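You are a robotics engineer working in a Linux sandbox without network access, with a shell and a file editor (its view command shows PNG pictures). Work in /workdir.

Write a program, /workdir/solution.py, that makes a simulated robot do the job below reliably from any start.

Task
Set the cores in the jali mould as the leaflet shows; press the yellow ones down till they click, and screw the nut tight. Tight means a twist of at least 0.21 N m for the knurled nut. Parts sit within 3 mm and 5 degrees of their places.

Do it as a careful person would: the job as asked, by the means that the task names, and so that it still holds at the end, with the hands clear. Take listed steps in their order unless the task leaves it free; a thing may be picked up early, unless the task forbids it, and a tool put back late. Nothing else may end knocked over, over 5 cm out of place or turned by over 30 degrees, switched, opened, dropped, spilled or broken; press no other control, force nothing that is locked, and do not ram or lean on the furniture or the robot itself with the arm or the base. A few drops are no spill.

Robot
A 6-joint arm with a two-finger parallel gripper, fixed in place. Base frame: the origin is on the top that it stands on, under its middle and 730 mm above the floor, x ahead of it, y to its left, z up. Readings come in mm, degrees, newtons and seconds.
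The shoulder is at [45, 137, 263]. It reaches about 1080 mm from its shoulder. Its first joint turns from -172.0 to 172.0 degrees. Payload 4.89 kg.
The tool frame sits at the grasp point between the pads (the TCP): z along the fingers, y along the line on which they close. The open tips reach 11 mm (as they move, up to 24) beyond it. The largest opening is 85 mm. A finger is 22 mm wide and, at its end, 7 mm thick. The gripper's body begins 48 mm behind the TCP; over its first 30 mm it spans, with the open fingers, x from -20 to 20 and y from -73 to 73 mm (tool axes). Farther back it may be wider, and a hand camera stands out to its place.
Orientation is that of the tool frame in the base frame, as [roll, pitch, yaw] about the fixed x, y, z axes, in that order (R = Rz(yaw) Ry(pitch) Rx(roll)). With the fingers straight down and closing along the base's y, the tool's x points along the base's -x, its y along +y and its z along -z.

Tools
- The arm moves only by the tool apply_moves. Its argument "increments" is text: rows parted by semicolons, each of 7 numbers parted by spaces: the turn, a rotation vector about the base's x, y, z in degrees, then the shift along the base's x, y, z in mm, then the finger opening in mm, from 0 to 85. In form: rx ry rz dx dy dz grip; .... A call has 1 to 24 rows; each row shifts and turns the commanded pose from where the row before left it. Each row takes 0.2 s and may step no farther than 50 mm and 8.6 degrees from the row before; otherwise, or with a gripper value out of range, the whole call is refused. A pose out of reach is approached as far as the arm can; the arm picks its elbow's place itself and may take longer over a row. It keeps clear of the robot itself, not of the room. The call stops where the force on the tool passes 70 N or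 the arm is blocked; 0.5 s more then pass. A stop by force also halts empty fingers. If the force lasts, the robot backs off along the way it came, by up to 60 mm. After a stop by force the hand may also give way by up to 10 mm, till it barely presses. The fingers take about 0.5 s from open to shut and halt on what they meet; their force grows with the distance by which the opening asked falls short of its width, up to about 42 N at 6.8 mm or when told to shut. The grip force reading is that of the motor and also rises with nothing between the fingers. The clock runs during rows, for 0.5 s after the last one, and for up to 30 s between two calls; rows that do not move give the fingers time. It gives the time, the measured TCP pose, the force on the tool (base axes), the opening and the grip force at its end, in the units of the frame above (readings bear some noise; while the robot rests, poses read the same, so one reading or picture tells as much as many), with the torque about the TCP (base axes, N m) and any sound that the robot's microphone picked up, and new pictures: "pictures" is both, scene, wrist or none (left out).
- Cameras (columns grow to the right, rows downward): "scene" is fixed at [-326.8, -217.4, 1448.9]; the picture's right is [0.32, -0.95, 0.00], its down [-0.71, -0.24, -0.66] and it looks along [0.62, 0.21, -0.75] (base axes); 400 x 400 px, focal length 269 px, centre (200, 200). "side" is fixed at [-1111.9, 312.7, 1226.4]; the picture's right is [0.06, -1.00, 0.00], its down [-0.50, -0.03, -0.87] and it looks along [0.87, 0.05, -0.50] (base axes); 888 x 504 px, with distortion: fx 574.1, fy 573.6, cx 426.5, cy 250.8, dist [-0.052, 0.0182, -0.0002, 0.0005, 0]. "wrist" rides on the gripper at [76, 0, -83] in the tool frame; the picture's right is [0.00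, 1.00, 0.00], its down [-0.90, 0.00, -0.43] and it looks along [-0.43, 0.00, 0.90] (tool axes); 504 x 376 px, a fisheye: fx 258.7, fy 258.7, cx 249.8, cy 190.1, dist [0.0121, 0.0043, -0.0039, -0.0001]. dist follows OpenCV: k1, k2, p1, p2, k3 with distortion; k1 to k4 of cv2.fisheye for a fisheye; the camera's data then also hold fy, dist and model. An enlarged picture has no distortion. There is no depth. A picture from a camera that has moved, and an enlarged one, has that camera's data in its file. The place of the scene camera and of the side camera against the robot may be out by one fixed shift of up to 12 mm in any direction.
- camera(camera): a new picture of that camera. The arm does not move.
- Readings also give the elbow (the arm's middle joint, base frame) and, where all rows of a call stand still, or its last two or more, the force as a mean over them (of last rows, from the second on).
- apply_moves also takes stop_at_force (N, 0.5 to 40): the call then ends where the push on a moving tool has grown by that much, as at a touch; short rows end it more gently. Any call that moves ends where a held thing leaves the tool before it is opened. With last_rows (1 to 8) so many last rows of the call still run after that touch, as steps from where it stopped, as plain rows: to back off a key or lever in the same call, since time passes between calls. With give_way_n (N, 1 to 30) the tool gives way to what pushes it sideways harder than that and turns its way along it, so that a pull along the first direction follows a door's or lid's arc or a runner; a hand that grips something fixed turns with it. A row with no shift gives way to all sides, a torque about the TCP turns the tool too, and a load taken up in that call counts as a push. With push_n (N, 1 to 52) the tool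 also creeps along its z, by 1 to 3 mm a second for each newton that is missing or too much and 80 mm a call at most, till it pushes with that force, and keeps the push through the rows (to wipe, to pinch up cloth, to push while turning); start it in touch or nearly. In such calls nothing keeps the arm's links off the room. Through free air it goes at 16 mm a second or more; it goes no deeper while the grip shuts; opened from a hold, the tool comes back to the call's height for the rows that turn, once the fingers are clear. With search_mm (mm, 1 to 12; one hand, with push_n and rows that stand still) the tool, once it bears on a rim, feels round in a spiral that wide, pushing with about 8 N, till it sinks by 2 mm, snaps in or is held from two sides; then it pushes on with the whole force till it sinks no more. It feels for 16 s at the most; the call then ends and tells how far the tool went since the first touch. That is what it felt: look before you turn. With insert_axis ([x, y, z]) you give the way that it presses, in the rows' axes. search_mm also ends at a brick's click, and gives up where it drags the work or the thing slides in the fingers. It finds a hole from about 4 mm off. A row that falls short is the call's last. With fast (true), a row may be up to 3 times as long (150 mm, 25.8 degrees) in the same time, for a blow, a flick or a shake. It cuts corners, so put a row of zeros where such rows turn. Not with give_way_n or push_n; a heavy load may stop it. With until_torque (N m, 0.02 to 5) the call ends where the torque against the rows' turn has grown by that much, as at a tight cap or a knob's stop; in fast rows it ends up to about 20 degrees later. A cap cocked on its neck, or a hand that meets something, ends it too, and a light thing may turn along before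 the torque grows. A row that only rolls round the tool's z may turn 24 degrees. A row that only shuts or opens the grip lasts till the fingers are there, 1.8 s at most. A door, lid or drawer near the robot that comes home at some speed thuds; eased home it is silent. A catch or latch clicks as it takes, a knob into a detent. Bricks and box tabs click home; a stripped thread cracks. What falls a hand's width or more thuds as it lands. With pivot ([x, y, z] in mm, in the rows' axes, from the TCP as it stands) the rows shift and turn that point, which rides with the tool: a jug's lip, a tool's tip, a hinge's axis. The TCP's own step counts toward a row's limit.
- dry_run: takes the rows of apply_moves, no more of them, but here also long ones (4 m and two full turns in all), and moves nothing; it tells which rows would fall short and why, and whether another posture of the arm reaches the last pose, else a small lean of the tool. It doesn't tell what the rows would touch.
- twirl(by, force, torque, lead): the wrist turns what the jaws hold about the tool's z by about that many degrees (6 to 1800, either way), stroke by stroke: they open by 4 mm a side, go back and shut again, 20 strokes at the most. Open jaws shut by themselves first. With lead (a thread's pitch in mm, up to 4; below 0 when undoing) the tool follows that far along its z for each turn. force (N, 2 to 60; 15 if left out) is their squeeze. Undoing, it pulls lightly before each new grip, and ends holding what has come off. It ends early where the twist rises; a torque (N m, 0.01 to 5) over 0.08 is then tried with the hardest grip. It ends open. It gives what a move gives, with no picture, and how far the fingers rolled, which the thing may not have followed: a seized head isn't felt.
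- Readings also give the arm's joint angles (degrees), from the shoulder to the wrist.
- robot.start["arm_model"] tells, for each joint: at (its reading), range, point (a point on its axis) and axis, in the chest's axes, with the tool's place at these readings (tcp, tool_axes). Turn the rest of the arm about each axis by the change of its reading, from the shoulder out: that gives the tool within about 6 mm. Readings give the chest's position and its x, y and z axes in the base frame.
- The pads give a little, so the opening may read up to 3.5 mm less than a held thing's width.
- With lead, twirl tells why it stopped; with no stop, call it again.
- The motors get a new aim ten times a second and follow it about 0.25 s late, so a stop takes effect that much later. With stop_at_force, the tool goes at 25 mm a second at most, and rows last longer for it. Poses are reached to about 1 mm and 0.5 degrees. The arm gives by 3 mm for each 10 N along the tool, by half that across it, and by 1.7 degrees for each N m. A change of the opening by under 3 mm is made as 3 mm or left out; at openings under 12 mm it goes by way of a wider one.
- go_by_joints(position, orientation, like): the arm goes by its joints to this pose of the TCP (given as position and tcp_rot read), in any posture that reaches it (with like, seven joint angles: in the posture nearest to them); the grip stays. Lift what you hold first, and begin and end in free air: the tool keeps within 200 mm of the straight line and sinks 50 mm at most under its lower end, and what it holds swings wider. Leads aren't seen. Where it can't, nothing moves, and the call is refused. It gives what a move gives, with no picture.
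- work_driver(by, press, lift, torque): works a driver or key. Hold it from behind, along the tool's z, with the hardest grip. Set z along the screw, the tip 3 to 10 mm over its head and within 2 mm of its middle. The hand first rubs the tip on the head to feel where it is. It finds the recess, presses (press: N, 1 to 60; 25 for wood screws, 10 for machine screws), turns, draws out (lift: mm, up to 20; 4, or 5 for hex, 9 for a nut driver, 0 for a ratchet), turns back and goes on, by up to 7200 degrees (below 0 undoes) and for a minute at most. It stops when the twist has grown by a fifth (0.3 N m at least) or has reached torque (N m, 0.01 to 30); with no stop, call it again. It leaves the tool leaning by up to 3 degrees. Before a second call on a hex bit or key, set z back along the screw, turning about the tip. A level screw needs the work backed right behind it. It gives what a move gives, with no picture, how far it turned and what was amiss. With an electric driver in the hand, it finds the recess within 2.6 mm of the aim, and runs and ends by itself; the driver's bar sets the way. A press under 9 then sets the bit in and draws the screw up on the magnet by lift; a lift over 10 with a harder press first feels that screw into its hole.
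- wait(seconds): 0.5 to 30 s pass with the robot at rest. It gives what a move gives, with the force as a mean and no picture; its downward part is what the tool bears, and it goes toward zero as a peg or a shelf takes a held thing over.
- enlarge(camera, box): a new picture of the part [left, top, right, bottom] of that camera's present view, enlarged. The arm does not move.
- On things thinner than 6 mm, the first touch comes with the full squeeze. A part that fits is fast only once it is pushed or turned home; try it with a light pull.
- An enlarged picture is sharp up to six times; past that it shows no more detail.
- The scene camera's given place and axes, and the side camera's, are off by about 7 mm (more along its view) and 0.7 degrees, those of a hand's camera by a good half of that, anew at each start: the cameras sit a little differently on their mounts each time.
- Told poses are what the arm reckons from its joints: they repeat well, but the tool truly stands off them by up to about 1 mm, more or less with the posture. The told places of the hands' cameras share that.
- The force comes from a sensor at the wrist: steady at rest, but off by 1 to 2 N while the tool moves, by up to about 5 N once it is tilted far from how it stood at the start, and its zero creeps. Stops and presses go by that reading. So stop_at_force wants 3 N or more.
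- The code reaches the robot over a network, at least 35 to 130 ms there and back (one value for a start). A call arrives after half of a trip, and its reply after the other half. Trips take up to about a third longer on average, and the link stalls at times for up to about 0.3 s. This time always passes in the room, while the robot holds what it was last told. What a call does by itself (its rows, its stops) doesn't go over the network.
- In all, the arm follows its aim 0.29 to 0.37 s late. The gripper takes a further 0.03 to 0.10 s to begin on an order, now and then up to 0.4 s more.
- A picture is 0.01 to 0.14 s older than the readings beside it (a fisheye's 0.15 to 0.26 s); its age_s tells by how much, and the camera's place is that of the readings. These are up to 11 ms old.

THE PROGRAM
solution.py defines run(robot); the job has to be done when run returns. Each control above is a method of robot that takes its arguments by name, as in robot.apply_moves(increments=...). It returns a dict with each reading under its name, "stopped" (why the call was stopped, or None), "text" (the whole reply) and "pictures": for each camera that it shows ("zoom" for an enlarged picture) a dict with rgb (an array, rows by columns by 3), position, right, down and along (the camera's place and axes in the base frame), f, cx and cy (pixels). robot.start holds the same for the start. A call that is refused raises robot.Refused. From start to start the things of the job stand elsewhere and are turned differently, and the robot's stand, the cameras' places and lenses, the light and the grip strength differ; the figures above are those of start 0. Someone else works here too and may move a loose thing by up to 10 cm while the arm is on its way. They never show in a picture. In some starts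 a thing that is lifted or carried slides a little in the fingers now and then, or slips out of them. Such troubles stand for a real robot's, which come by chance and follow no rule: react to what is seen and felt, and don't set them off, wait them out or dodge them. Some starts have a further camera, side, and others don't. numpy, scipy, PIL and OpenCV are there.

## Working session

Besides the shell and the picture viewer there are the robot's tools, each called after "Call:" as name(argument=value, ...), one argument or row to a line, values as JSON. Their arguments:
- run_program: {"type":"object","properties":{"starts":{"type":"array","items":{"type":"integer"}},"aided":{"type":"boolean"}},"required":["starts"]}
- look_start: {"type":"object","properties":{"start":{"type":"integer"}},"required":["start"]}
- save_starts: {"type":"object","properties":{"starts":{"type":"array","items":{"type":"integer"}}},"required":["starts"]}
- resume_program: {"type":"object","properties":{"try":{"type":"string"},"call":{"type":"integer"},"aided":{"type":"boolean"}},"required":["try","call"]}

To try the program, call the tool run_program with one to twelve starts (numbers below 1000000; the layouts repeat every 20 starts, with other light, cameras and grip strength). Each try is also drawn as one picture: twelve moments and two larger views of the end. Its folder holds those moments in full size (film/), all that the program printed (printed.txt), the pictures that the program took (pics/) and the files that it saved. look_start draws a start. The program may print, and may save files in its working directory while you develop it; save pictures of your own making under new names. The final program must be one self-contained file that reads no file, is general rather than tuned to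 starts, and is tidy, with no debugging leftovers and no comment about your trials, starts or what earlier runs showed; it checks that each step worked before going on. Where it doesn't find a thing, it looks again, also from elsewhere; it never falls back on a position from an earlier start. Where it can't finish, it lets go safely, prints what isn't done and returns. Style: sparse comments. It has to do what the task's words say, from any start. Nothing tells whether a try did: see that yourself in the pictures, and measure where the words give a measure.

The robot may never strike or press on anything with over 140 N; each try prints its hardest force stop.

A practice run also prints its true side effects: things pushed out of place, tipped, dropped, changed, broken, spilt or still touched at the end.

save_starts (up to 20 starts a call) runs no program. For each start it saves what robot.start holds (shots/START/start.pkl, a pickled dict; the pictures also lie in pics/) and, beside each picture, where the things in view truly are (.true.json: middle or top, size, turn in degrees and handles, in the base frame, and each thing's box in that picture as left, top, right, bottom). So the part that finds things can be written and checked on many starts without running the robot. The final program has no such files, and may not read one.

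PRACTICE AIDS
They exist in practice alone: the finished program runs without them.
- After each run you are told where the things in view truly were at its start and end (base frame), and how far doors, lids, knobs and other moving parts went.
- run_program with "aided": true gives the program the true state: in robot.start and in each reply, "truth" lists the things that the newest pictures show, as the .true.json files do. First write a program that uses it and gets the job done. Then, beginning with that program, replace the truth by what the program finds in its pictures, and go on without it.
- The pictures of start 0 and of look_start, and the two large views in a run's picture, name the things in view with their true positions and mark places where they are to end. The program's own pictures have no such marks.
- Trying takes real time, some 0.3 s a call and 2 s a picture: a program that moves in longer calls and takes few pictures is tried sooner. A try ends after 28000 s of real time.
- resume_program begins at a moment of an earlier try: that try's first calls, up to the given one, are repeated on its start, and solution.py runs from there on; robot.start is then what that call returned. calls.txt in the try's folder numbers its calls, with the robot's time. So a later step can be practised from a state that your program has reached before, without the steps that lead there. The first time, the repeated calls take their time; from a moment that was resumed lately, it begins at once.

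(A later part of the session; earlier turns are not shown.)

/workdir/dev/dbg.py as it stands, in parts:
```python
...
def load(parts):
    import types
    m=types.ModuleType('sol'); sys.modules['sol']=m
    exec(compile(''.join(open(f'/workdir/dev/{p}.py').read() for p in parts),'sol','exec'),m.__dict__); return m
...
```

```bash
cd /workdir && cat dev/p3_vision.py dev/p4_arm.py dev/p5_find.py
```

```text
# ---------------------------------------------------------------- pictures

GAMMA = 2.2


def chroma(rgb):
    logs = np.log(np.asarray(rgb, np.float32) + 8)
    return logs[..., [0, 2]] - logs[..., [1, 1]]


def sample(image, uv):
    uv = np.asarray(uv, np.float32)
    return cv2.remap(image, uv[..., 0], uv[..., 1], cv2.INTER_LINEAR, borderMode=cv2.BORDER_REPLICATE)


class View:
    """A picture with its camera's pose and the pose and opening of the hand that took it."""

    def __init__(self, picture, tool, mount, width, table_tint):
        self.rgb = np.asarray(picture['rgb'], np.float32)
        self.grey, self.light = self.rgb.mean(2), (self.rgb / 255) ** GAMMA
        self.size = np.array(self.grey.shape[::-1])
        self.f = np.array([picture['f'], picture.get('fy', picture['f'])])
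        self.centre = np.array([picture['cx'], picture['cy']]) - 0.5
        self.fisheye = picture['dist'] if picture.get('model') == 'fisheye' else None
        self.tool, self.camera = tool, tool @ mount
        self.hand = [(tool, s) for s in hand_solids(width)]
        self.table_tint = table_tint
        self._tinted = {}

    @property
    def eye(self):
        return self.camera[:3, 3]

    def _bent(self, angle):
        return angle * np.polyval([*self.fisheye[::-1], 1], angle ** 2)

    def project(self, P, camera=None):
        v = apply(inv(self.camera if camera is None else camera), P)
        if self.fisheye is None:
            return v[..., :2] / np.maximum(v[..., 2:], 1e-3) * self.f + self.centre
        angle = np.minimum(np.arctan2(norm(v[..., :2]), v[..., 2]), 1.5)
        return unit(v[..., :2]) * self._bent(angle)[..., None] * self.f + self.centre

    def ray(self, uv):
        xy = (np.asarray(uv, float) - self.centre) / self.f
        if self.fisheye is None:
            return self.camera[:3, :3] @ unit([*xy, 1])
        angle = np.interp(norm(xy), self._bent(np.linspace(0, 1.5, 150)), np.linspace(0, 1.5, 150))
        return self.camera[:3, :3] @ [*(unit(xy) * np.sin(angle)), np.cos(angle)]

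    def inside(self, uv, border=3):
        ok = ((uv >= border) & (uv < self.size - border - 1)).all(-1)
        return ok if self.fisheye is None else ok & (norm((uv - self.centre) / self.f) < 1.02)

    def pixel(self, P):
        """The size of a pixel at a point."""
        return norm(P - self.eye) / self.f[0]

    def hidden(self, P, solids=(), grown=1.0):
        out = np.zeros(len(P), bool)
        if len(P) == 0:
            return out
        rays = unit(P - self.eye)
        for T, s in [*self.hand, *solids]:
            to = apply(T, s.middle) - self.eye
            near = ~out & (norm(np.cross(rays, to)) < s.radius + 3 * grown)
            if near.any():
                back = inv(T)
                out[near] = s.hides(apply(back, P[near]), apply(back, self.eye), grown)
        return out

    def shows(self, P, solids=()):
        return self.inside(self.project(P)) & ~self.hidden(P, solids)

    def tinted(self, tint):
        """For each pixel, from 0 to 1, how much it has the tint."""
        if tint not in self._tinted:
            c = chroma(cv2.GaussianBlur(self.rgb, (0, 0), 0.6)) - self.table_tint
            way = np.array(tint) / np.dot(tint, tint)
            along, across = c @ way, np.abs(c @ [way[1], -way[0]])
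            level = along - 1.5 * np.maximum(across - 0.12 - 0.15 * along, 0)
            self._tinted[tint] = np.clip((level - 0.15) / 0.7, 0, 1).astype(np.float32)
        return self._tinted[tint]


# ---------------------------------------------------------------- fitting outlines

@dataclass
class Match:
    """Edge points of a model and the picture's edges nearest to them."""
    view: View
    points: np.ndarray
    normals: np.ndarray
    targets: np.ndarray
    weights: np.ndarray
    lengths: np.ndarray
    pixel: float

    def misses(self, T, camera=None):
        uv = self.view.project(apply(T, self.points), camera)
        return ((uv - self.targets) * self.normals).sum(1) * self.pixel


def match_edges(view, shape, T, reach, covers=()):
    P, tangents, outward, lengths, sorts = shape.edges(apply(inv(T), view.eye))
    uv = view.project(apply(T, P))
    step = (view.project(apply(T, P + 0.1 * tangents)) - uv) * 10
    along = unit(step)
    normals = np.c_[along[:, 1], -along[:, 0]]
    normals *= np.where(((view.project(apply(T, P + 0.1 * outward)) - uv) * normals).sum(1) < 0, -1, 1)[:, None]
    pixel = view.pixel(apply(T, shape.middle))
    keep = view.inside(uv)
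    keep[keep] = ~view.hidden(apply(T, P[keep]), covers, 0.7 + 0.5 * pixel)
    if not keep.any():
        return None
    lengths = (lengths * np.minimum(norm(step) * pixel, 1))[keep]
    P, uv, along, normals, sorts = P[keep], uv[keep], along[keep], normals[keep], sorts[keep, None]

    span = max(reach / pixel, 2.5)
    spacing = max(0.5, span / 24)
    lag = max(1, int(round(1.5 / spacing)))
    count = int(np.ceil(span / spacing)) + 2 * lag + 1
    offsets = np.arange(-count, count + 1) * spacing
    line = uv[:, None] + normals[:, None] * offsets[:, None]

    def slope(image):
        values = sum(sample(image, line + along[:, None] * s) for s in (-1.5, 0, 1.5)) / 3
        return values[:, 2 * lag:] - values[:, :-2 * lag], values[:, 2 * lag:] + values[:, :-2 * lag]

    change, level = slope(view.rgb)
    level = level.mean(2) + 30
    brighter, contrast = 2 * change.mean(2) / level, 2 * norm(change) / np.sqrt(3) / level
    strength = np.where(sorts == DARK_INSIDE, brighter, np.where(sorts == LIGHT_INSIDE, -brighter, 0.0)) / 0.35
    if shape.tint:
        fading = -slope(view.tinted(shape.tint))[0]
        strength = np.where(sorts == OUTLINE, 1.5 * fading + contrast * np.where(fading > -0.02, 2.5, 0), strength)
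        strength = np.where(sorts == CREASE, np.abs(brighter) / 0.2 * (reach < 1.6), strength)
    offsets = offsets[lag:-lag]
    peaks = (strength >= np.roll(strength, 1, 1)) & (strength > np.roll(strength, -1, 1))
    favour = np.clip(strength, 0, 1.5) * np.exp(-0.7 * (offsets / span) ** 2) * peaks * (np.abs(offsets) < span)
    rows, best = np.arange(len(P)), favour.argmax(1)
    weights = np.clip((strength[rows, best] - 0.15) / 0.5, 0, 1) * (favour.max(1) > 0) * lengths

    # Blur spreads light evenly, so the edge itself is placed on linear values.
    steep = norm(slope(view.light)[0])
    best = 1 + (steep * (np.abs(offsets - offsets[best, None]) < (lag + 0.5) * spacing))[:, 1:-1].argmax(1)
    before, top, after = (steep[rows, best + k] for k in (-1, 0, 1))
    found = offsets[best] + spacing * np.clip(0.5 * (after - before) / np.maximum(2 * top - before - after, 1e-9), -1, 1)
    return Match(view, P, normals, uv + normals * found[:, None], weights, lengths * np.where(sorts[:, 0] == CREASE, 0.4, 1),
                 pixel)


FREE = (20, 20, 20, 20, 20, 20)
RESTING = (30, 30, 0.001, 0.001, 0.001, 60)


def fit_pose(views, shape, T, reach, freedom=FREE, covers=()):
    """Refines a pose. Returns it, the share of the model's edges found, and the length of those in view."""
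    stiffness = np.diag(1 / np.square(freedom))
    finest = max(0.5, min(v.pixel(apply(T, shape.middle)) for v in views))
    reaches = [r for r in (reach, reach, reach * 0.7, reach * 0.5, reach * 0.3, reach * 0.2) if r > finest] + [finest] * 3
    for r in reaches:
        matches = [m for m in (match_edges(v, shape, T, r, covers) for v in views) if m]
        if not matches:
            return T, 0.0, 0.0
        weights = np.concatenate([m.weights / max(m.pixel, 0.2) ** 2 for m in matches])
        scale = np.concatenate([np.full(len(m.points), max(0.3 * r, 0.6 * m.pixel)) for m in matches])

        def misses(x):
            moved = nudged(T, x, shape.middle)
            return np.concatenate([m.misses(moved) for m in matches])

        start, x = misses(np.zeros(6)), np.zeros(6)
        J = np.column_stack([(misses(e * 0.01) - start) / 0.01 for e in np.eye(6)])
        for _ in range(6):
            w = weights / (1 + ((start + J @ x) / scale) ** 2) ** 1.5
            x = -np.linalg.solve(J.T * w @ J + 100 * stiffness, J.T * w @ start)
        T = nudged(T, x, shape.middle)
    seen = sum(m.lengths.sum() for m in matches)
    hit = sum(np.minimum(2 * m.weights, m.lengths)[np.abs(m.misses(T)) < 0.25 + 0.6 * m.pixel].sum() for m in matches)
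    return T, hit / max(seen, 1e-6), seen / len(views)


# ---------------------------------------------------------------- the arm

SHOULDER = np.array([60.0, 0, 263])
UPPER_ARM, FOREARM, SIDESTEP, WRIST, HAND = 425.0, 392.0, 134.0, 100.0, 242.0
JOINT_LOW = np.array([-165, -60, 12, -55, 14, -168])
JOINT_HIGH = np.array([165, 100, 154, 262, 166, 168])


def dot(a, b):
    return (a * b).sum(-1)


def arm_axes(q1):
    c, s = np.cos(q1), np.sin(q1)
    return np.stack([c, s, 0 * c], -1), np.stack([-s, c, 0 * c], -1)


def joints_at(T):
    """Joint angles for tool poses, elbow up; NaN where there are none."""
    x, z = T[..., :3, 0], T[..., :3, 2]
    P = T[..., :3, 3] - HAND * z - SHOULDER
    with np.errstate(invalid='ignore', divide='ignore'):
        q1 = np.arctan2(P[..., 1], P[..., 0]) - np.arcsin(SIDESTEP / norm(P[..., :2]))
        out, side = arm_axes(q1)
        link = unit(np.cross(z, side))
        a, b = dot(P - WRIST * link, out), (P - WRIST * link)[..., 2]
        q3 = np.arccos((a * a + b * b - UPPER_ARM ** 2 - FOREARM ** 2) / (2 * UPPER_ARM * FOREARM))
        q2 = np.arctan2(a, b) - np.arctan2(FOREARM * np.sin(q3), UPPER_ARM + FOREARM * np.cos(q3))
        q4 = q2 + q3 - np.arctan2(-link[..., 2], dot(link, out))
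        q6 = np.arctan2(dot(np.cross(x, link), z), -dot(link, x))
        return np.degrees(np.stack([q1, q2, q3, q4, np.arccos(dot(z, side)), q6], -1))


def arm_at(q):
    """Tool poses for joint angles, and the ends of the arm's links."""
    q1, q2, q3, q4, q5, q6 = np.moveaxis(np.radians(q), -1, 0)[..., None]
    out, side = arm_axes(q1[..., 0])
    elbow = SHOULDER + UPPER_ARM * (np.sin(q2) * out + np.cos(q2) * EZ)
    wrist = elbow + FOREARM * (np.sin(q2 + q3) * out + np.cos(q2 + q3) * EZ)
    link = np.cos(q2 + q3 - q4) * out - np.sin(q2 + q3 - q4) * EZ
    z = np.cos(q5) * side - np.sin(q5) * np.cross(link, side)
    x = -np.cos(q6) * link - np.sin(q6) * np.cross(z, link)
    knee = wrist + SIDESTEP * side
    root = knee + WRIST * link
    T = np.zeros(x.shape[:-1] + (4, 4))
    T[..., :3, :], T[..., 3, 3] = np.stack([x, np.cross(z, x), z, root + HAND * z], -1), 1
    links = [(SHOULDER + 138 * side, elbow + 138 * side, 62, 8), (elbow + 138 * side, elbow, 64, 3),
             (elbow, wrist, 46, 10), (wrist - 10 * side, knee, 46, 4), (knee - 15 * link, root, 46, 4),
             (root - 15 * z, root + 60 * z, 46, 3)]
    return T, links


def joint_room(q):
    """Degrees to the nearest joint limit; negative where out of reach."""
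    return np.nan_to_num(np.minimum(q - JOINT_LOW, JOINT_HIGH - q).min(-1), nan=-99)


class Trouble(Exception):
    """A step did not work out."""


class Arm:
    """Sends rows and keeps track of the commanded pose."""

    def __init__(self, robot):
        self.robot = robot
        self.read(robot.start)
        self.aim, self.opening = self.tool, 85.0

    def read(self, reply):
        self.reply = reply
        self.tool = pose(Rotation.from_euler('xyz', reply['tcp_rot'], degrees=True).as_matrix(), reply['position'])
        self.force = np.array(reply.get('mean force') or reply['wrist_force'], float)
        self.width = reply['grip_width']

    def steps(self, poses, step, pitch):
        """Rows through the poses, each with the commanded pose that it leaves."""
        out, now = [], self.aim
        for A, B in zip([self.aim, *poses], poses):
            distance, angle = apart(A, B)
            count = int(np.ceil(max(distance / step, angle / pitch, 1e-3)))
            for k in range(1, count + 1):
                T = blend(A, B, k / count)
                row = np.r_[turn_of(T[:3, :3] @ now[:3, :3].T).round(2), (T[:3, 3] - now[:3, 3]).round(1)]
                now = pose(turn(row[:3]) @ now[:3, :3], now[:3, 3] + row[3:])
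                out.append((row, now))
        return out

    def text(self, rows):
        return '; '.join(' '.join('%.2f' % v for v in (*row, self.opening)) for row, _ in rows)

    def move(self, poses, step=45.0, pitch=8.0, settle=0, **options):
        """Goes through the poses. Returns why it stopped short, or None."""
        rows = self.steps(list(poses), step, pitch)
        rows += [(np.zeros(6), rows[-1][1] if rows else self.aim)] * settle
        for k in range(0, len(rows), 24):
            start, end = self.aim, rows[k:k + 24][-1][1]
            self.read(self.robot.apply_moves(increments=self.text(rows[k:k + 24]), **options))
            stopped = self.reply['stopped']
            if stopped and 'as much as was asked' in stopped:
                way = unit(end[:3, 3] - start[:3, 3])
                self.aim = shift(way * (way @ (self.tool[:3, 3] - start[:3, 3]))) @ start
            else:
                self.aim = self.tool if stopped else end
            if stopped:
                return stopped
        return None

    def set_opening(self, opening, settle=1):
        self.opening = float(np.clip(opening, 0, 85))
        self.move([], settle=settle)


class Eye:
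    """The wrist camera. Its mount is refined once the mould has been seen from several sides."""

    def __init__(self, arm):
        self.arm, self.lens = arm, arm.robot.start['pictures']['wrist']
        self.told_mount = inv(arm.tool) @ self.told(self.lens)
        self.mount, self.table_tint = self.told_mount, np.zeros(2)

    @staticmethod
    def told(picture):
        axes = Rotation.from_matrix(np.c_[picture['right'], picture['down'], picture['along']])
        return pose(axes.as_matrix(), picture['position'])

    def view(self, picture):
        tool = pose(self.told(picture)[:3, :3] @ self.told_mount[:3, :3].T, self.arm.tool[:3, 3])
        return View(picture, tool, self.mount, self.arm.width, self.table_tint)

    def wide(self):
        return self.view(self.arm.robot.camera(camera='wrist')['pictures']['wrist'])

    def zoom(self, points, border=6.0):
        lens = View(self.lens, self.arm.tool, self.mount, self.arm.width, self.table_tint)
        uv = lens.project(points)
        middle = np.clip((uv.min(0) + uv.max(0)) / 2, 30, lens.size - 30)
        half = max(30, np.ptp(uv, axis=0).max() / 2 + border / lens.pixel(points.mean(0)))
        part = np.r_[np.maximum(middle - half, 0), np.minimum(middle + half, lens.size)]
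        return self.view(self.arm.robot.enlarge(camera='wrist', box=[int(v) for v in part])['pictures']['zoom'])

    def facing(self, target, distance, R, squint=-0.3):
        """The tool pose with these axes from which the camera sees the target clear of the fingers."""
        return pose(R, target - R @ (unit([squint, 0, 1]) * distance + self.mount[:3, 3]))

    def calibrate(self, views, mould):
        """Fits mount and mould pose together to views from different sides."""
        for reach in (4, 2, 1):
            matches = [match_edges(v, MOULD, fit_pose([v], MOULD, mould, reach)[0], 0.5) for v in views]
            mount = self.mount

            def misses(x):
                T, X = nudged(mould, x[6:], MOULD.middle), mount @ pose(turn(x[3:6]), x[:3])
                edges = [m.misses(T, m.view.tool @ X) * np.sqrt(m.weights / 100) for m in matches]
                return np.concatenate([*edges, 0.04 * x[:3], 0.3 * x[3:6], [0.3 * T[2, 3]], 2 * T[:2, 2]])

            x = least_squares(misses, np.zeros(12), loss='soft_l1', f_scale=0.1).x
            mould, self.mount = nudged(mould, x[6:], MOULD.middle), mount @ pose(turn(x[3:6]), x[:3])
            for v in views:
                v.camera = v.tool @ self.mount
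        return mould


# ---------------------------------------------------------------- finding things

class Chart:
    """A picture laid onto a level square above the table."""

    def __init__(self, view, middle, half, step, height):
        self.view, self.step, self.height = view, step, height
        self.corner = np.asarray(middle[:2]) - half
        x, y = np.meshgrid(*(c + np.arange(0, 2 * half, step) for c in self.corner))
        self.points = np.stack([x, y, np.full(x.shape, float(height))], -1)
        self.uv = view.project(self.points)
        self.valid = view.inside(self.uv)

    def of(self, image):
        return sample(image, self.uv)

    def cells(self, P):
        """Where points appear on the chart."""
        eye = self.view.eye
        return (eye[:2] + (P - eye)[:, :2] * (eye[2] - self.height) / np.maximum(eye[2] - P[:, 2:], 5)
                - self.corner) / self.step

    def covered(self, solids):
        out = np.zeros(self.valid.shape, np.uint8)
        for T, s in solids:
            outline = cv2.convexHull(np.round(self.cells(apply(T, s.corners)) * 8).astype(np.int32))
            cv2.fillConvexPoly(out, outline, 1, shift=3)
        return out


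def grown(mask, cells):
    size = 2 * int(round(cells)) + 1
    return cv2.dilate(mask.astype(np.uint8), cv2.getStructuringElement(cv2.MORPH_ELLIPSE, (size, size)))


def mould_guesses(view, taken=()):
    """Likely poses of the mould, best first; `taken` are the marks that cores cover."""
    chart = Chart(view, view.eye, 810, 3.0, FLOOR)
    grey = np.log(chart.of(view.grey) + 10)
    grey[~chart.valid] = np.median(grey[chart.valid])
    guesses = []
    for yaw in np.arange(0, 360 if taken else 90, 6):
        pattern, weight = np.zeros((2, 141, 141), np.float32)

        def paint(image, outline, value):
            cells = apply(flat(0, 0, yaw), outline)[:, :2] / chart.step + 70
            cv2.fillConvexPoly(image, np.round(cells * 8).astype(np.int32), value, shift=3)

        paint(weight, SQUARE * (FLANGE + 9), 1)
        pattern += weight
        paint(pattern, SQUARE * FLANGE, 0)
        for k, mark in enumerate(MOULD.marks):
            paint(*((weight, mark, 0) if k in taken else (pattern, mark, 1)))
        score = np.nan_to_num(cv2.matchTemplate(grey, pattern, cv2.TM_CCOEFF_NORMED, mask=weight), posinf=0, neginf=0)
        row, column = np.unravel_index(np.where(score < 1, score, 0).argmax(), score.shape)
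        guesses.append((score[row, column], flat(*chart.points[row + 70, column + 70, :2], yaw)))
    return [T for _, T in sorted(guesses, key=lambda g: -g[0])]
```

```bash
cd /workdir && cat dev/dbg.py dev/truth.py dev/e7.py dev/expbase.py dev/e4.py dev/e6.py; cat mont.py; ls runs; ls runs/013_start12; ls shots/3
```

```text
import numpy as np, cv2, pickle, sys, importlib.util
np.set_printoptions(precision=2, suppress=True, linewidth=170)
sys.path.insert(0,'/workdir')
from mont import mont
def load(parts):
    import types
    m=types.ModuleType('sol'); sys.modules['sol']=m
    exec(compile(''.join(open(f'/workdir/dev/{p}.py').read() for p in parts),'sol','exec'),m.__dict__); return m
def overlay(S,view,items,scale=1,covers=()):
    im=np.clip(view.rgb,0,255).astype(np.uint8)
    if scale!=1: im=cv2.resize(im,None,fx=scale,fy=scale,interpolation=cv2.INTER_CUBIC)
    for shape,T in items:
        P,_,_,_,so=shape.edges(S.apply(S.inv(T),view.eye)); W=S.apply(T,P); h=view.hidden(W,covers)
        for p,s,hh in zip(view.project(W),so,h):
            if hh: continue
            c=[(0,255,0),(0,255,255),(255,0,255),(255,0,0)][s]
            cv2.circle(im,tuple(int(v) for v in ((p+.5)*scale-.5)*16),12,c,-1,cv2.LINE_AA,4)
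    return im
def view_of(S,l,tint=(0.04,-0.15)):
    tag,rgb,f,c,tool,cam,w=l[:7]
    return S.View({'rgb':rgb,'f':f[0],'cx':c[0]+.5,'cy':c[1]+.5},tool,S.inv(tool)@cam,w,np.array(tint))
def view_of(S,l,tint=(0.04,-0.15),mount=None):
    tag,rgb,f,c,tool,cam,w=l[:7]
    p={'rgb':rgb,'f':f[0],'fy':f[1],'cx':c[0]+.5,'cy':c[1]+.5}
    if rgb.shape[:2]==(376,504) and len(l)>7 and l[7] is not None and np.ndim(l[7])==1: p.update(model='fisheye',dist=l[7])
    return S.View(p,tool,S.inv(tool)@cam if mount is None else mount,w,np.array(tint))
import json,glob
def truth(s):
    d={}
    for f in glob.glob(f'/workdir/shots/{s}/pics/*.true.json'):
        for t in json.load(open(f))['things']:
            d[(t['name'],tuple(t.get('centre',t.get('top',()))))]=t
    return list(d.values())

import pickle
np.set_printoptions(precision=2, suppress=True, linewidth=170)
def run(robot):
    arm=Arm(robot); eye=Eye(arm); log=[]
    def go(T,**k):
        qa,qb=joints_at(arm.aim),joints_at(T); n=int(np.ceil(np.abs(qa-qb).max()/6))+1
        assert joint_room(qb)>0,qb
        s=arm.move(list(arm_at(qa+(qb-qa)*np.linspace(0,1,n+1)[1:,None])[0]),**k)
        if s: print('STOP',s)
    def keep(tag,v): log.append((tag,v.rgb.astype(np.uint8),v.f,v.centre,v.tool,v.camera,arm.width,v.fisheye)); return v
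    v=eye.view(eye.lens); M=fit_pose([v],MOULD,mould_guesses(v)[0],10,RESTING)[0]
    corners=apply(M,MOULD.plate.corners); V=[]; out=heading(M[:3,3]-SHOULDER); base=out-15
    arm.move([shift(EZ*max(0,370-arm.aim[2,3]))@arm.aim])
    try:
        for yaw,lean,d in [(-135,0,470),(-45,0,470),(45,0,470),(135,0,470),(110,25,300),(0,25,300),(-110,0,240)]:
            go(eye.facing(M[:3,3],d,downward(base+yaw,lean,out),-0.2),settle=3); V.append(keep('cal',eye.zoom(corners)))
            if d>400: keep('wide',eye.wide())
        M=eye.calibrate(V,M)
    finally:
        pickle.dump((log,M,eye.mount),open('log.pkl','wb'))
import numpy as np, cv2, pickle, time
from scipy.spatial.transform import Rotation as Rot
np.set_printoptions(precision=2, suppress=True, linewidth=150)
def Rof(rpy): return Rot.from_euler('xyz', rpy, degrees=True).as_matrix()
def tool(yaw, tilt=0):
    return Rot.from_euler('z', yaw, degrees=True).as_matrix() @ Rot.from_euler('y', -tilt, degrees=True).as_matrix() @ np.diag([-1.,1,-1])
class A:
    def __init__(s, robot): s.robot=robot; s.r=robot.start; s.g=85; s.log=[]
    def show(s, tag=''):
        r=s.r; print(tag, 't',r['t'], r['position'], r['tcp_rot'], 'F',r['wrist_force'], r.get('mean force'), 'T', r['torque'], 'w',r['grip_width'], r['finger_force'], 'stop', r['stopped'])
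    def rows(s, rows, **kw):
        s.r=s.robot.apply_moves(increments=';'.join(' '.join('%.4f'%v for v in r) for r in rows), **kw); return s.r
    def go(s, p, R=None, grip=None, step=45, settle=2, **kw):
        if grip is not None: s.g=grip
        R0=Rof(s.r['tcp_rot']); R=R0 if R is None else R
        rv = Rot.from_matrix(R @ R0.T).as_rotvec(degrees=True); d = np.array(p,float) - s.r['position']
        n = int(max(1, np.ceil(np.linalg.norm(d)/step), np.ceil(np.linalg.norm(rv)/8)))
        rows=[[*(rv/n), *(d/n), s.g]]*n+[[0]*6+[s.g]]*settle
        for i in range(0,len(rows),24):
            s.rows(rows[i:i+24], **kw)
            if s.r['stopped']: break
        return s.r
    def grip(s,g): s.g=g; return s.rows([[0]*6+[g]])
    def zoom(s, cam, tg, sz, tag):
        w=s.robot.start['pictures'][cam]
        if cam=='wrist':
            R=Rof(s.r['tcp_rot']); Ct=np.array([[0,1,0],[-0.9025,0,-0.4308],[-0.4308,0,0.9025]]).T
            v=(R@Ct).T@(np.array(tg)-s.r['position']-R@[76.8,0,-84.8])
            th = np.arctan2(np.hypot(v[0], v[1]), v[2]); uv = v[:2]/np.hypot(v[0], v[1])*th*w['f'] + [w['cx'], w['cy']]
        else:
            d = np.array(tg) - w['position']; v = np.array([d@w['right'], d@w['down'], d@w['along']])
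            uv=v[:2]/v[2]*w['f']+[w['cx'], w['cy']]
        h = sz/2/np.linalg.norm(v)*w['f']; H,W=w['rgb'].shape[:2]
        box = [int(max(0,uv[0]-h)), int(max(0,uv[1]-h)), int(min(W,uv[0]+h)), int(min(H,uv[1]+h))]
        r = s.robot.enlarge(camera=cam, box=box)
        s.log.append((tag, s.r, r['pictures']['zoom'])); return r
    def wide(s, tag):
        r = s.robot.camera(camera='wrist'); s.log.append((tag, s.r, r['pictures']['wrist'])); return r
    def save(s): pickle.dump(s.log, open('log.pkl','wb'))

import pickle
np.set_printoptions(precision=2, suppress=True, linewidth=170)
def run(robot):
    arm=Arm(robot); eye=Eye(arm); eye.table_tint=np.array([0.04,-0.15]); log=[]
    def show(tag):
        r=arm.reply; print(tag,r['t'],arm.tool[:3,3],'err',arm.tool[:3,3]-arm.aim[:3,3],'F',arm.force,'T',r['torque'],'w',r['grip_width'],r['finger_force'],r['stopped'])
    def full(tag): print(tag,'TEXT',' | '.join(l for l in arm.reply['text'].split('\n') if not l.startswith(('joint','chest','elbow'))))
    def go(T,**k):
        qa,qb=joints_at(arm.aim),joints_at(T); n=int(np.ceil(np.abs(qa-qb).max()/6))+1
        assert joint_room(qb)>0,qb
        s=arm.move(list(arm_at(qa+(qb-qa)*np.linspace(0,1,n+1)[1:,None])[0]),**k)
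        if s: print('STOP',s)
    def zoom(P,tag,T=None):
        v=eye.zoom(P); log.append((tag,v.rgb.astype(np.uint8),v.f,v.centre,v.tool,v.camera,arm.width,T)); return v
    up=lambda T,d: shift(EZ*d)@T
    M=flat(550,-340,0); corners=apply(M,MOULD.plate.corners); V=[]
    for yaw,lean,tw in [(0,0,0),(-40,25,-140),(-170,0,0),(-90,20,0),(40,25,60)]:
        go(eye.facing(M[:3,3],330,downward(yaw,lean,tw)),settle=3); V.append(zoom(corners,'cal'))
    M=eye.calibrate(V,M); print(M[:3,3],turn_of(M),eye.mount[:3,3])
    def look(kind,T,yaw,tag):
        go(eye.facing(apply(T,kind.middle),230,downward(yaw),-0.45),settle=3)
        v=zoom(apply(T,kind.corners),tag,T); T2,q,n=fit_pose([v],kind,T,4,RESTING); print(tag,'fit',T2[:3,3],turn_of(T2),q,n); return T2
    def held(kind,H,tag):
        v=zoom(apply(arm.tool@H,kind.corners),tag,arm.tool@H); T2,q,n=fit_pose([v],kind,v.tool@H,2.5)
        H2=inv(v.tool)@T2; print(tag,'held',H2[:3,3]-H[:3,3],turn_of(H2@inv(H)),round(q,2),round(n)); return H2
    def pick(kind,T,G,width,tag):
        arm.opening=width+16; go(G@shift([0,0,-70]),settle=1); arm.move([G],step=15,settle=2); show(tag+' down')
        arm.set_opening(0,2); show(tag+' shut'); H=inv(arm.tool)@T; H=held(kind,H,tag+' shut')
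        arm.move([up(arm.aim,90)],step=25,settle=3); show(tag+' lifted'); return held(kind,H,tag+' lifted')
    def put(kind,H,S,rise,tag,yaw=None):
        if yaw is not None:
            S=min((S@flat(0,0,a) for a in range(0,360,2)),key=lambda X:apart(X@inv(H),pose(downward(yaw)))[1])
        go(up(S@inv(H),max(rise,80)+10),settle=1)
        arm.move([up(S@inv(H),rise+5)],step=15,settle=3); show(tag+' hover'); H=held(kind,H,tag+' hover')
        v=zoom(corners,tag+' mould'); M2,q,n=fit_pose([v],MOULD,M,2,RESTING,[(v.tool@H,s) for s in kind.solids]); print('  mould',M2[:3,3]-M[:3,3],turn_of(M2),q,n)
        arm.move([up(S@inv(H),rise+3)],settle=2); show(tag+' aligned')
        arm.move([up(S@inv(H),-4)],step=2,stop_at_force=5); show(tag+' touch'); full(tag)
        arm.move([],settle=3); show(tag+' rest'); print('   part',apply(inv(S),(arm.tool@H)[:3,3])); return H,S
    def leave(kind,S,width,tag):
        arm.set_opening(width+14,2); show(tag+' open'); arm.move([arm.aim@shift([0,0,-70])],step=20,settle=3)
        v=zoom(apply(S,kind.corners),tag+' after',S); T2,q,n=fit_pose([v],kind,S,3); print(tag,'after',apply(inv(S),T2[:3,3]),turn_of(inv(S)@T2),q,n)
    def top(T,z,width,yaw): return pose(downward(yaw),apply(T,[0,0,z+tip_reach(width)]))
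    try:
        T=look(CENTRE,flat(337,-401,0),-60,'green'); H=pick(CENTRE,T,top(T,42,26,-60),26,'green')
        H,S=put(CENTRE,H,M@CENTRE.seats[0],70,'green',-45); leave(CENTRE,S,26,'green')
        arm.move([up(arm.aim,60)])
        T=look(NUT,flat(203,-276,110),-100,'nut'); yaw=-100+wrap(heading(T[:3,0])+15+100,30)
        H=pick(NUT,T,top(T,6,29,yaw),29,'nut')
        H,S=put(NUT,H,M@NUT.seats[0],18,'nut',-45)
        for k in range(6):
            arm.read(robot.twirl(by=1800,force=15,torque=0.3,lead=1.25)); arm.aim=arm.tool; show('twirl'); full('twirl')
            zoom(apply(S,np.r_[NUT.corners,NUT.corners+[0,0,18]]),'twirl',S)
            if arm.reply['stopped']: break
        leave(NUT,S,29,'nut')
    finally:
        pickle.dump(log,open('log.pkl','wb'))

import pickle
np.set_printoptions(precision=2, suppress=True, linewidth=170)
def run(robot):
    arm=Arm(robot); robot.start['pictures']={'wrist':robot.camera(camera='wrist')['pictures']['wrist']}; eye=Eye(arm); eye.table_tint=np.array([0.04,-0.15]); log=[]
    def show(tag):
        r=arm.reply; print(tag,r['t'],arm.tool[:3,3],'err',arm.tool[:3,3]-arm.aim[:3,3],'F',arm.force,'T',r['torque'],'w',r['grip_width'],r['finger_force'],r['stopped'])
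    def full(tag): print(tag,'TEXT',' | '.join(l for l in arm.reply['text'].split('\n') if not l.startswith(('joint','chest','elbow'))))
    def go(T,**k):
        qa,qb=joints_at(arm.aim),joints_at(T); n=int(np.ceil(np.abs(qa-qb).max()/6))+1
        assert joint_room(qb)>0,qb
        s=arm.move(list(arm_at(qa+(qb-qa)*np.linspace(0,1,n+1)[1:,None])[0]),**k)
        if s: print('STOP',s)
    def zoom(P,tag,T=None):
        v=eye.zoom(P); log.append((tag,v.rgb.astype(np.uint8),v.f,v.centre,v.tool,v.camera,arm.width,T)); return v
    up=lambda T,d: shift(EZ*d)@T
    M=flat(550,-340,0); corners=apply(M,MOULD.plate.corners); V=[]
    arm.read(robot.twirl(by=200,force=60,torque=2)); arm.aim=arm.tool; show('twirl'); full('twirl')
    arm.opening=44; arm.move([up(arm.aim,100)],settle=1)
    for yaw,lean,tw in [(0,0,0),(-40,25,-140),(-170,0,0),(-90,20,0),(40,25,60)]:
        go(eye.facing(M[:3,3],330,downward(yaw,lean,tw)),settle=3); V.append(zoom(corners,'cal'))
    M=eye.calibrate(V,M); print(M[:3,3],turn_of(M),eye.mount[:3,3])
    def look(kind,T,yaw,tag):
        go(eye.facing(apply(T,kind.middle),230,downward(yaw),-0.45),settle=3)
        v=zoom(apply(T,kind.corners),tag,T); T2,q,n=fit_pose([v],kind,T,4,RESTING); print(tag,'fit',T2[:3,3],turn_of(T2),q,n); return T2
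    def held(kind,H,tag):
        v=zoom(apply(arm.tool@H,kind.corners),tag,arm.tool@H); T2,q,n=fit_pose([v],kind,v.tool@H,2.5)
        H2=inv(v.tool)@T2; print(tag,'held',H2[:3,3]-H[:3,3],turn_of(H2@inv(H)),round(q,2),round(n)); return H2
    def pick(kind,T,G,width,tag):
        arm.opening=width+16; go(G@shift([0,0,-70]),settle=1); arm.move([G],step=15,settle=2); show(tag+' down')
        arm.set_opening(0,2); show(tag+' shut'); H=inv(arm.tool)@T; H=held(kind,H,tag+' shut')
        arm.move([up(arm.aim,90)],step=25,settle=3); show(tag+' lifted'); return held(kind,H,tag+' lifted')
    def put(kind,H,S,rise,tag,yaw=None):
        if yaw is not None:
            S=min((S@flat(0,0,a) for a in range(0,360,2)),key=lambda X:apart(X@inv(H),pose(downward(yaw)))[1])
        go(up(S@inv(H),max(rise,80)+10),settle=1)
        arm.move([up(S@inv(H),rise+5)],step=15,settle=3); show(tag+' hover'); H=held(kind,H,tag+' hover')
        v=zoom(corners,tag+' mould'); M2,q,n=fit_pose([v],MOULD,M,2,RESTING,[(v.tool@H,s) for s in kind.solids]); print('  mould',M2[:3,3]-M[:3,3],turn_of(M2),q,n)
        arm.move([up(S@inv(H),rise+3)],settle=2); show(tag+' aligned')
        arm.move([up(S@inv(H),-4)],step=2,stop_at_force=5); show(tag+' touch'); full(tag)
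        arm.move([],settle=3); show(tag+' rest'); print('   part',apply(inv(S),(arm.tool@H)[:3,3])); return H,S
    def leave(kind,S,width,tag):
        arm.set_opening(width+14,2); show(tag+' open'); arm.move([arm.aim@shift([0,0,-70])],step=20,settle=3)
        v=zoom(apply(S,kind.corners),tag+' after',S); T2,q,n=fit_pose([v],kind,S,3); print(tag,'after',apply(inv(S),T2[:3,3]),turn_of(inv(S)@T2),q,n)
    def top(T,z,width,yaw): return pose(downward(yaw),apply(T,[0,0,z+tip_reach(width)]))
    try:
        go(eye.facing(np.array([777,-218,12.]),230,downward(0),-0.45),settle=3)
        C=[flat(777,-218,-115+a,12)@pose(turn(EY*90))@shift([0,0,-29]) for a in (0,90,180,270)]
        v=zoom(apply(C[0],ROUND.corners),'yellow',None); F=[fit_pose([v],ROUND,T,4,RESTING) for T in C]; print([f[1] for f in F]); T=max(F,key=lambda f:f[1])[0]
        a=T[:3,2]; h=heading(-a); R=downward(h,45,h)
        if joint_room(joints_at(pose(R,T[:3,3])))<0: R=downward(h+180,45,h)
        G=pose(R,apply(T,[0,0,20])+R[:,2]*(3-tip_reach(24))); print('heading',h)
        go(up(G@shift([0,0,-70]),80)); H=pick(ROUND,T,G,24,'yellow')
        S=max((flat(680,-150,a) for a in range(0,360,10)),key=lambda X:joint_room(joints_at(X@inv(H))))
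        go(up(S@inv(H),90),settle=1); arm.move([up(S@inv(H),8)],step=20,settle=3); H=held(ROUND,H,'stand')
        arm.move([up(S@inv(H),6)],settle=2); arm.move([up(S@inv(H),-4)],step=1.5,stop_at_force=3); show('stood'); print('   part',apply(inv(S),(arm.tool@H)[:3,3]))
        leave(ROUND,S,24,'stood'); arm.move([up(arm.aim,60)])
        T=look(ROUND,S,-10,'yellow up'); H=pick(ROUND,T,top(T,42,14,-10),14,'yellow2')
        H,S=put(ROUND,H,M@ROUND.seats[0],20,'yellow',0)
        for k in range(10):
            arm.move([up(arm.aim,-1.2)],settle=2); show('press'); print('    ',apply(inv(S),(arm.tool@H)[:3,3]),set(arm.reply)-set(robot.start))
            if 'click' in arm.reply['text']: full('press')
        arm.aim=arm.tool; arm.move([],settle=1); print('not resynced'); arm.aim=up(arm.aim,-arm.force[2]/2.65); arm.move([up(arm.aim,arm.force[2]/2.65)],settle=2); show('eased')
        leave(ROUND,S,14,'yellow'); arm.move([up(arm.aim,30)])
        for kind,T,yaw,seat in [(PETAL,flat(589,-133,54),-36,0),(FAN,flat(351,-157,100),-80,1),(PETAL,flat(765,-70,-53),-53,1),(FAN,flat(324,-508,76),-14,0)]:
            go(eye.facing(apply(T,kind.middle),230,downward(yaw),-0.45),settle=3)
            v=zoom(apply(T,kind.corners),kind.name); F=[fit_pose([v],kind,T@flat(0,0,a),5,RESTING) for a in (0,180)]; print([f[1] for f in F]); T=max(F,key=lambda f:f[1])[0]; print(T[:3,3],turn_of(T))
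            H=pick(kind,T,top(T,42,14,yaw),14,kind.name)
            S=max((M@kind.seats[seat]@flat(0,0,a) for a in range(0,360,int(kind.period))),key=lambda X:joint_room(joints_at(X@inv(H))))
            H,S=put(kind,H,S,20,kind.name); leave(kind,S,14,kind.name); arm.move([up(arm.aim,30)])
        go(eye.facing(M[:3,3],330,downward(0)),settle=3); zoom(corners,'end')
    finally:
        pickle.dump(log,open('log.pkl','wb'))
import cv2, numpy as np
def mont(ims, cols, out, size=504, labels=None):
    o=[]
    for k,i in enumerate(ims):
        if i.ndim==2: i=np.dstack([i]*3)
        h,w=i.shape[:2]; s=size/max(h,w)
        i=cv2.resize(i,None,fx=s,fy=s,interpolation=cv2.INTER_AREA if s<1 else cv2.INTER_CUBIC) if s!=1 else i.copy()
        c=np.zeros((size,size,3),np.uint8); c[:i.shape[0],:i.shape[1]]=i[:size,:size]
        if labels: cv2.putText(c,str(labels[k]),(4,16),0,0.5,(255,0,255),1,cv2.LINE_AA)
        o.append(c)
    while len(o)%cols: o.append(np.zeros_like(o[0]))
    cv2.imwrite(out,np.vstack([np.hstack(o[r:r+cols]) for r in range(0,len(o),cols)])[:,:,::-1])
002_start9
003_start1
004_start1
005_start0
006_start1
007_start12
008_start1
009_start1
010_start1
011_start1
012_start0
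012_start1
012_start2
012_start3
012_start4
012_start5
012_start6
012_start7
012_start8
012_start9
013_start10
013_start11
013_start12
013_start13
013_start14
013_start15
013_start16
013_start17
013_start18
013_start19
calls.txt
film
film.png
log.pkl
pics
printed.txt
solution.py
pics
start.pkl
```

View /workdir/start0/pics/000_side.png

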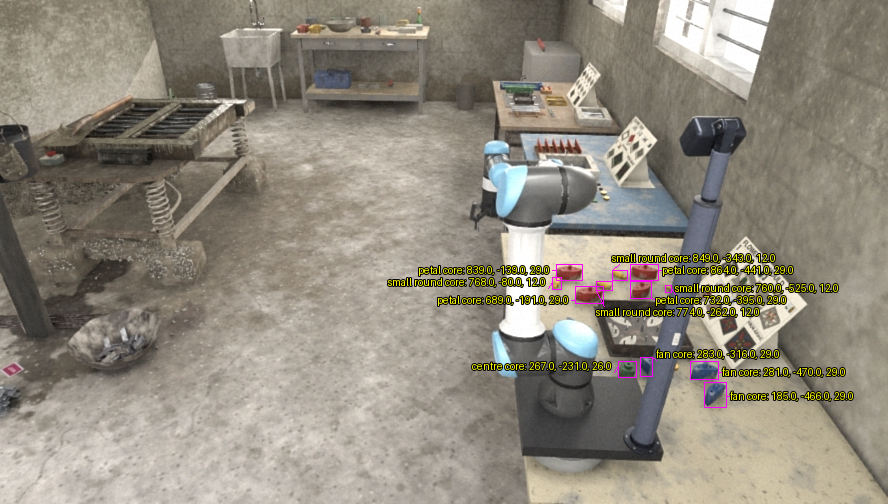

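View /workdir/start0/pics/000_wrist.png

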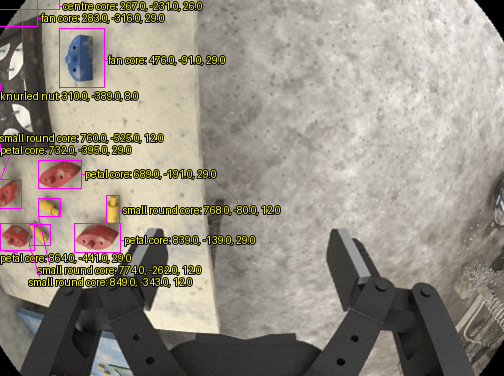

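```bash
cd /workdir && cat > dev/data.py <<'E'
import pickle,glob,numpy as np
def survey(s):
    f=glob.glob(f'/workdir/runs/01[23]_start{s}/log.pkl')[0]
    return pickle.load(open(f,'rb'))
E
cat > dev/t10.py <<'E'
from dbg import *
from data import *
import sys
ims=[];lab=[]
for s in map(int,sys.argv[1:]):
    log,M,X=survey(s)
    for l in log:
        if l[0]=='wide': ims.append(l[1]);lab.append(s)
o=[np.hstack(ims[i:i+4]) for i in range(0,len(ims),4)]
cv2.imwrite('/workdir/m.png',np.vstack(o)[:,:,::-1])
E
cd dev && python t10.py 0 12 17 19; cat ../runs/013_start17/printed.txt | head; python - <<'E'
import pickle
s=pickle.load(open('/workdir/shots/17/start.pkl','rb'))
print(s.keys()); print(s['text']); print({k:{kk:vv for kk,vv in v.items() if kk!='rgb'} for k,v in s['pictures'].items()})
E
```

```text
dict_keys(['stopped', 'text', 't', 'position', 'tcp_rot', 'wrist_force', 'torque', 'grip_width', 'finger_force', 'joint angles', 'elbow', 'chest position', 'chest axes', 'pictures', 'arm_model'])
t: 0.0
position: [171.3, -405.8, 321.4]
tcp_rot: [180.0, 0.0, -180.0]
wrist_force: [0.0, 0.0, 0.0]
torque: [0.0, 0.0, 0.0]
grip_width: 85.2
finger_force: 0.0
joint angles: [-93.2, -10.1, 0.0, 117.6, 107.5, 90.0, -93.2]
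elbow: [70.9, 73.9, 680.8]
chest position: [-0.1, 0.1, 262.8]
chest axes: [[1.0, 0.0, 0.0], [0.0, 1.0, 0.0], [0.0, 0.0, 1.0]]
{'scene': {'position': array([5035.2, 2622.8, 1335.1]), 'right': array([-0.2882,  0.9576,  0.    ]), 'down': array([ 0.3644,  0.1097, -0.9247]), 'along': array([-0.8855, -0.2665, -0.3806]), 'f': 438.8, 'cx': 200.0, 'cy': 200.0, 'age_s': 0.02}, 'wrist': {'position': array([  93.8, -405.7,  406.2]), 'right': array([ 1.e-04,  1.e+00, -3.e-04]), 'down': array([ 0.902 , -0.    ,  0.4317]), 'along': array([ 4.317e-01, -3.000e-04, -9.020e-01]), 'f': 258.7, 'cx': 249.8, 'cy': 190.1, 'fy': 258.7, 'dist': array([ 0.0121,  0.0043, -0.0039, -0.0001]), 'model': 'fisheye', 'age_s': 0.199}, 'side': {'position': array([4667.8, 2468.5,  865.7]), 'right': array([-0.2335,  0.9724,  0.    ]), 'down': array([ 0.2832,  0.068 , -0.9567]), 'along': array([-0.9302, -0.2233, -0.2912]), 'f': 664.7, 'cx': 426.5, 'cy': 250.8, 'fy': 664.2, 'dist': array([-0.052 ,  0.0182, -0.0002,  0.0005,  0.    ]), 'model': 'radial', 'age_s': 0.029}}
```

View /workdir/m.png

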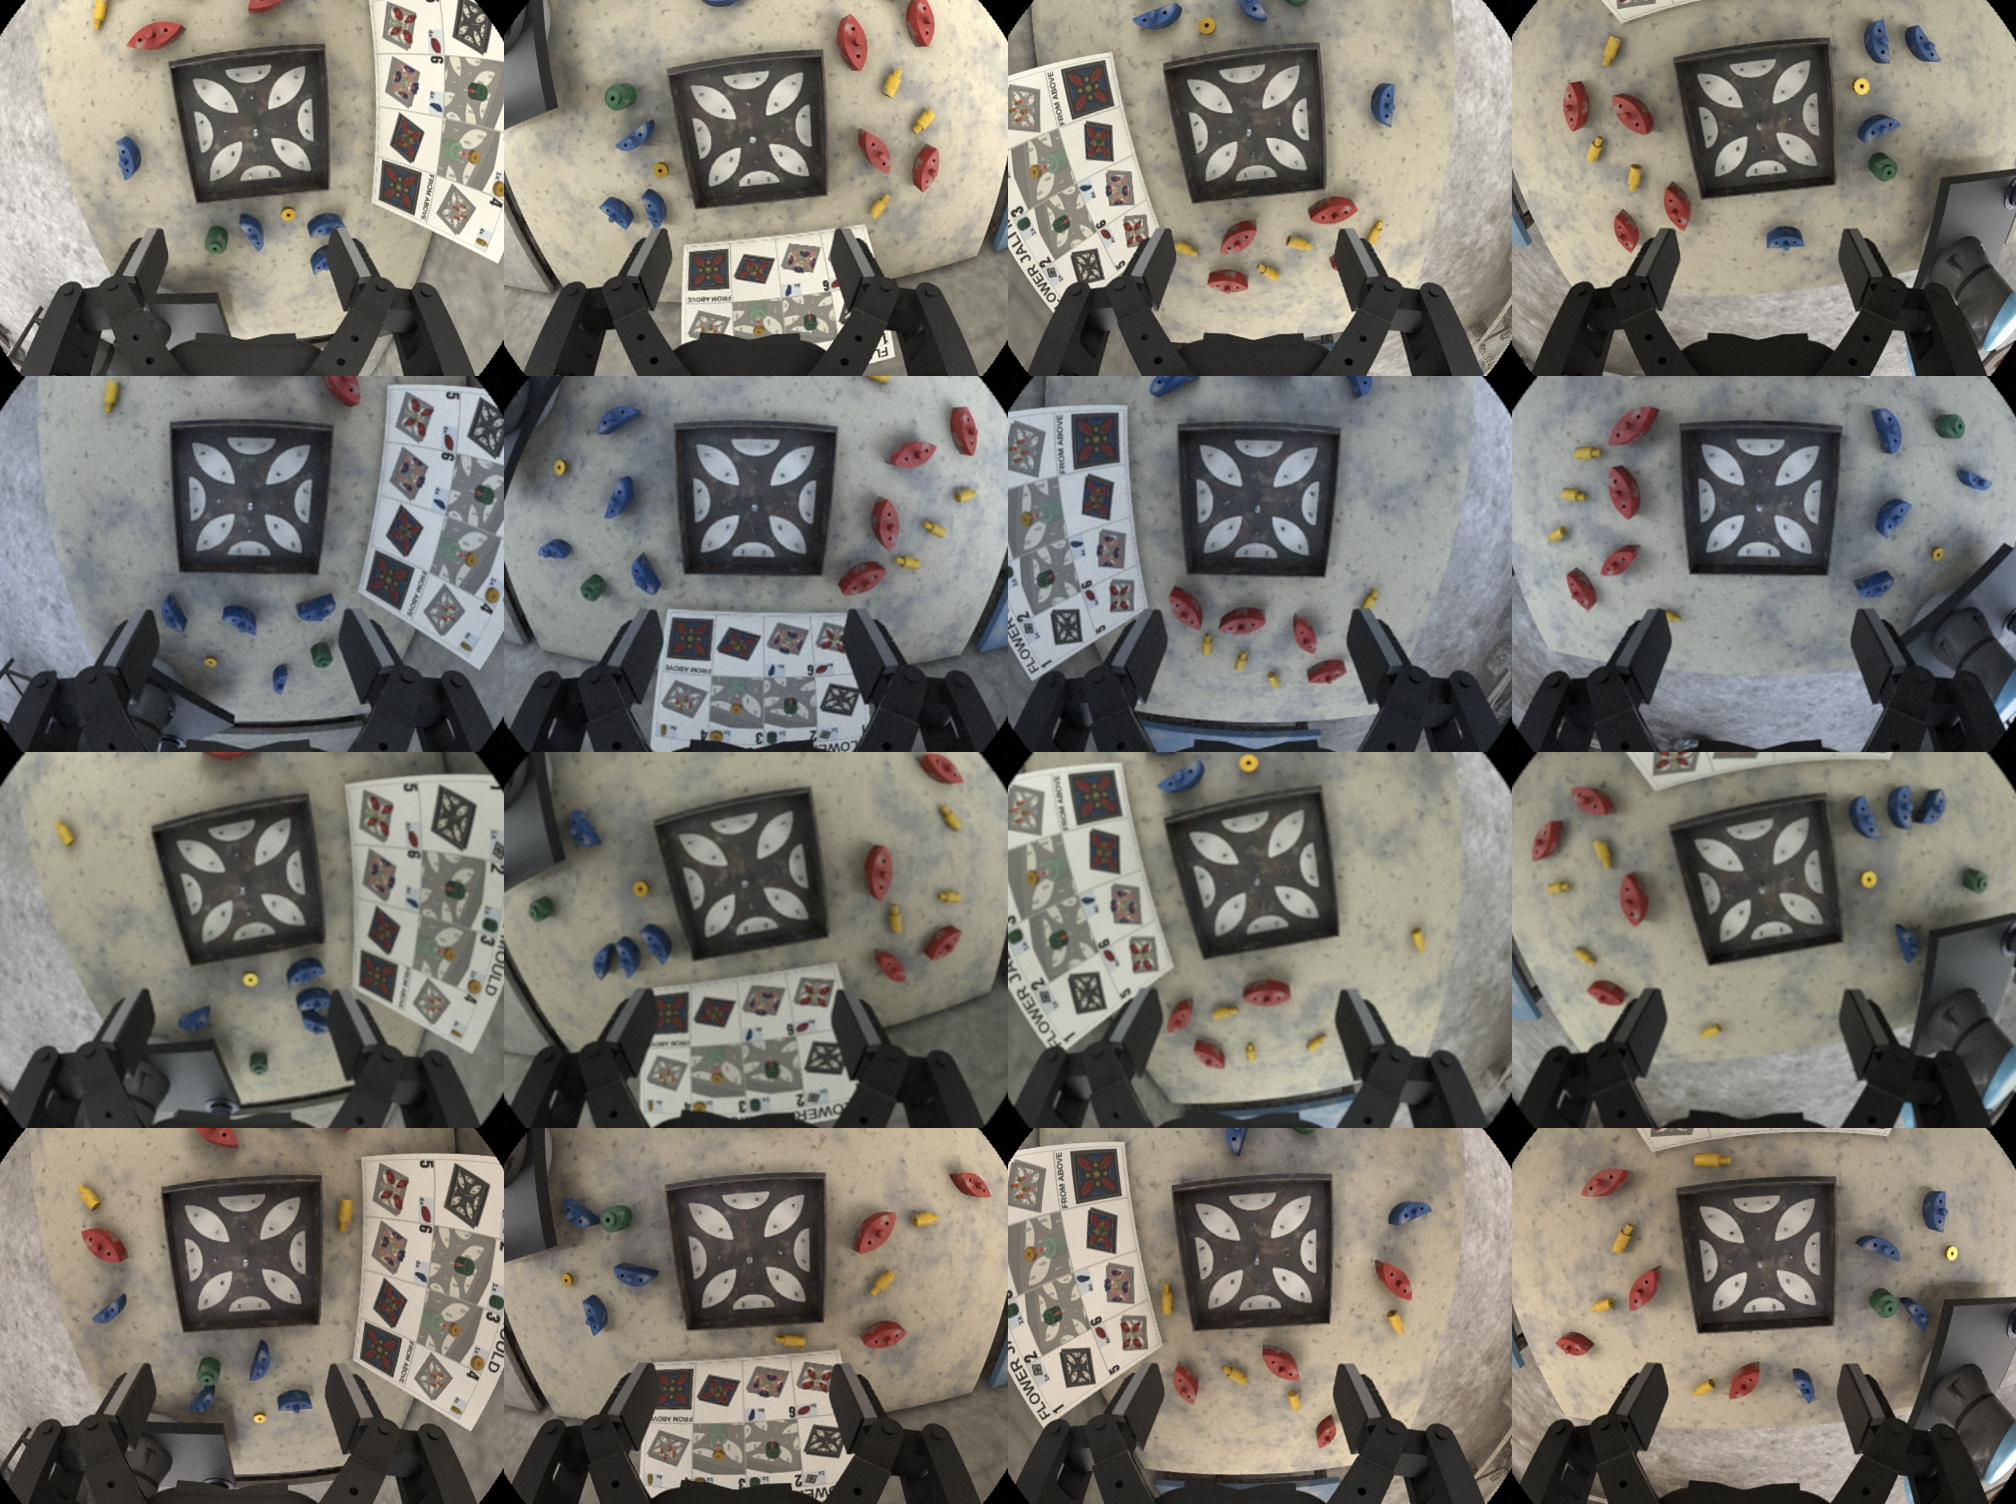

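```bash
cd /workdir && ls pics runs/002_start9/pics runs/003_start1/pics runs/005_start0/pics runs/007_start12/pics | head -120
```

```text
pics:

runs/002_start9/pics:
000_scene.json
000_scene.png
000_side.json
000_side.png
000_wrist.json
000_wrist.png

runs/003_start1/pics:
000_scene.json
000_scene.png
000_side.json
000_side.png
000_wrist.json
000_wrist.png
002_wrist.json
002_wrist.png
003_zoom.json
003_zoom.png
004_zoom.json
004_zoom.png
005_zoom.json
005_zoom.png
006_zoom.json
006_zoom.png
007_zoom.json
007_zoom.png

runs/005_start0/pics:
000_scene.json
000_scene.png
000_side.json
000_side.png
000_wrist.json
000_wrist.png
003_zoom.json
003_zoom.png
004_zoom.json
004_zoom.png
005_wrist.json
005_wrist.png
009_zoom.json
009_zoom.png
010_zoom.json
010_zoom.png
011_wrist.json
011_wrist.png
014_zoom.json
014_zoom.png
015_wrist.json
015_wrist.png
019_zoom.json
019_zoom.png
020_wrist.json
020_wrist.png
023_zoom.json
023_zoom.png
024_wrist.json
024_wrist.png

runs/007_start12/pics:
000_scene.json
000_scene.png
000_side.json
000_side.png
000_wrist.json
000_wrist.png
```

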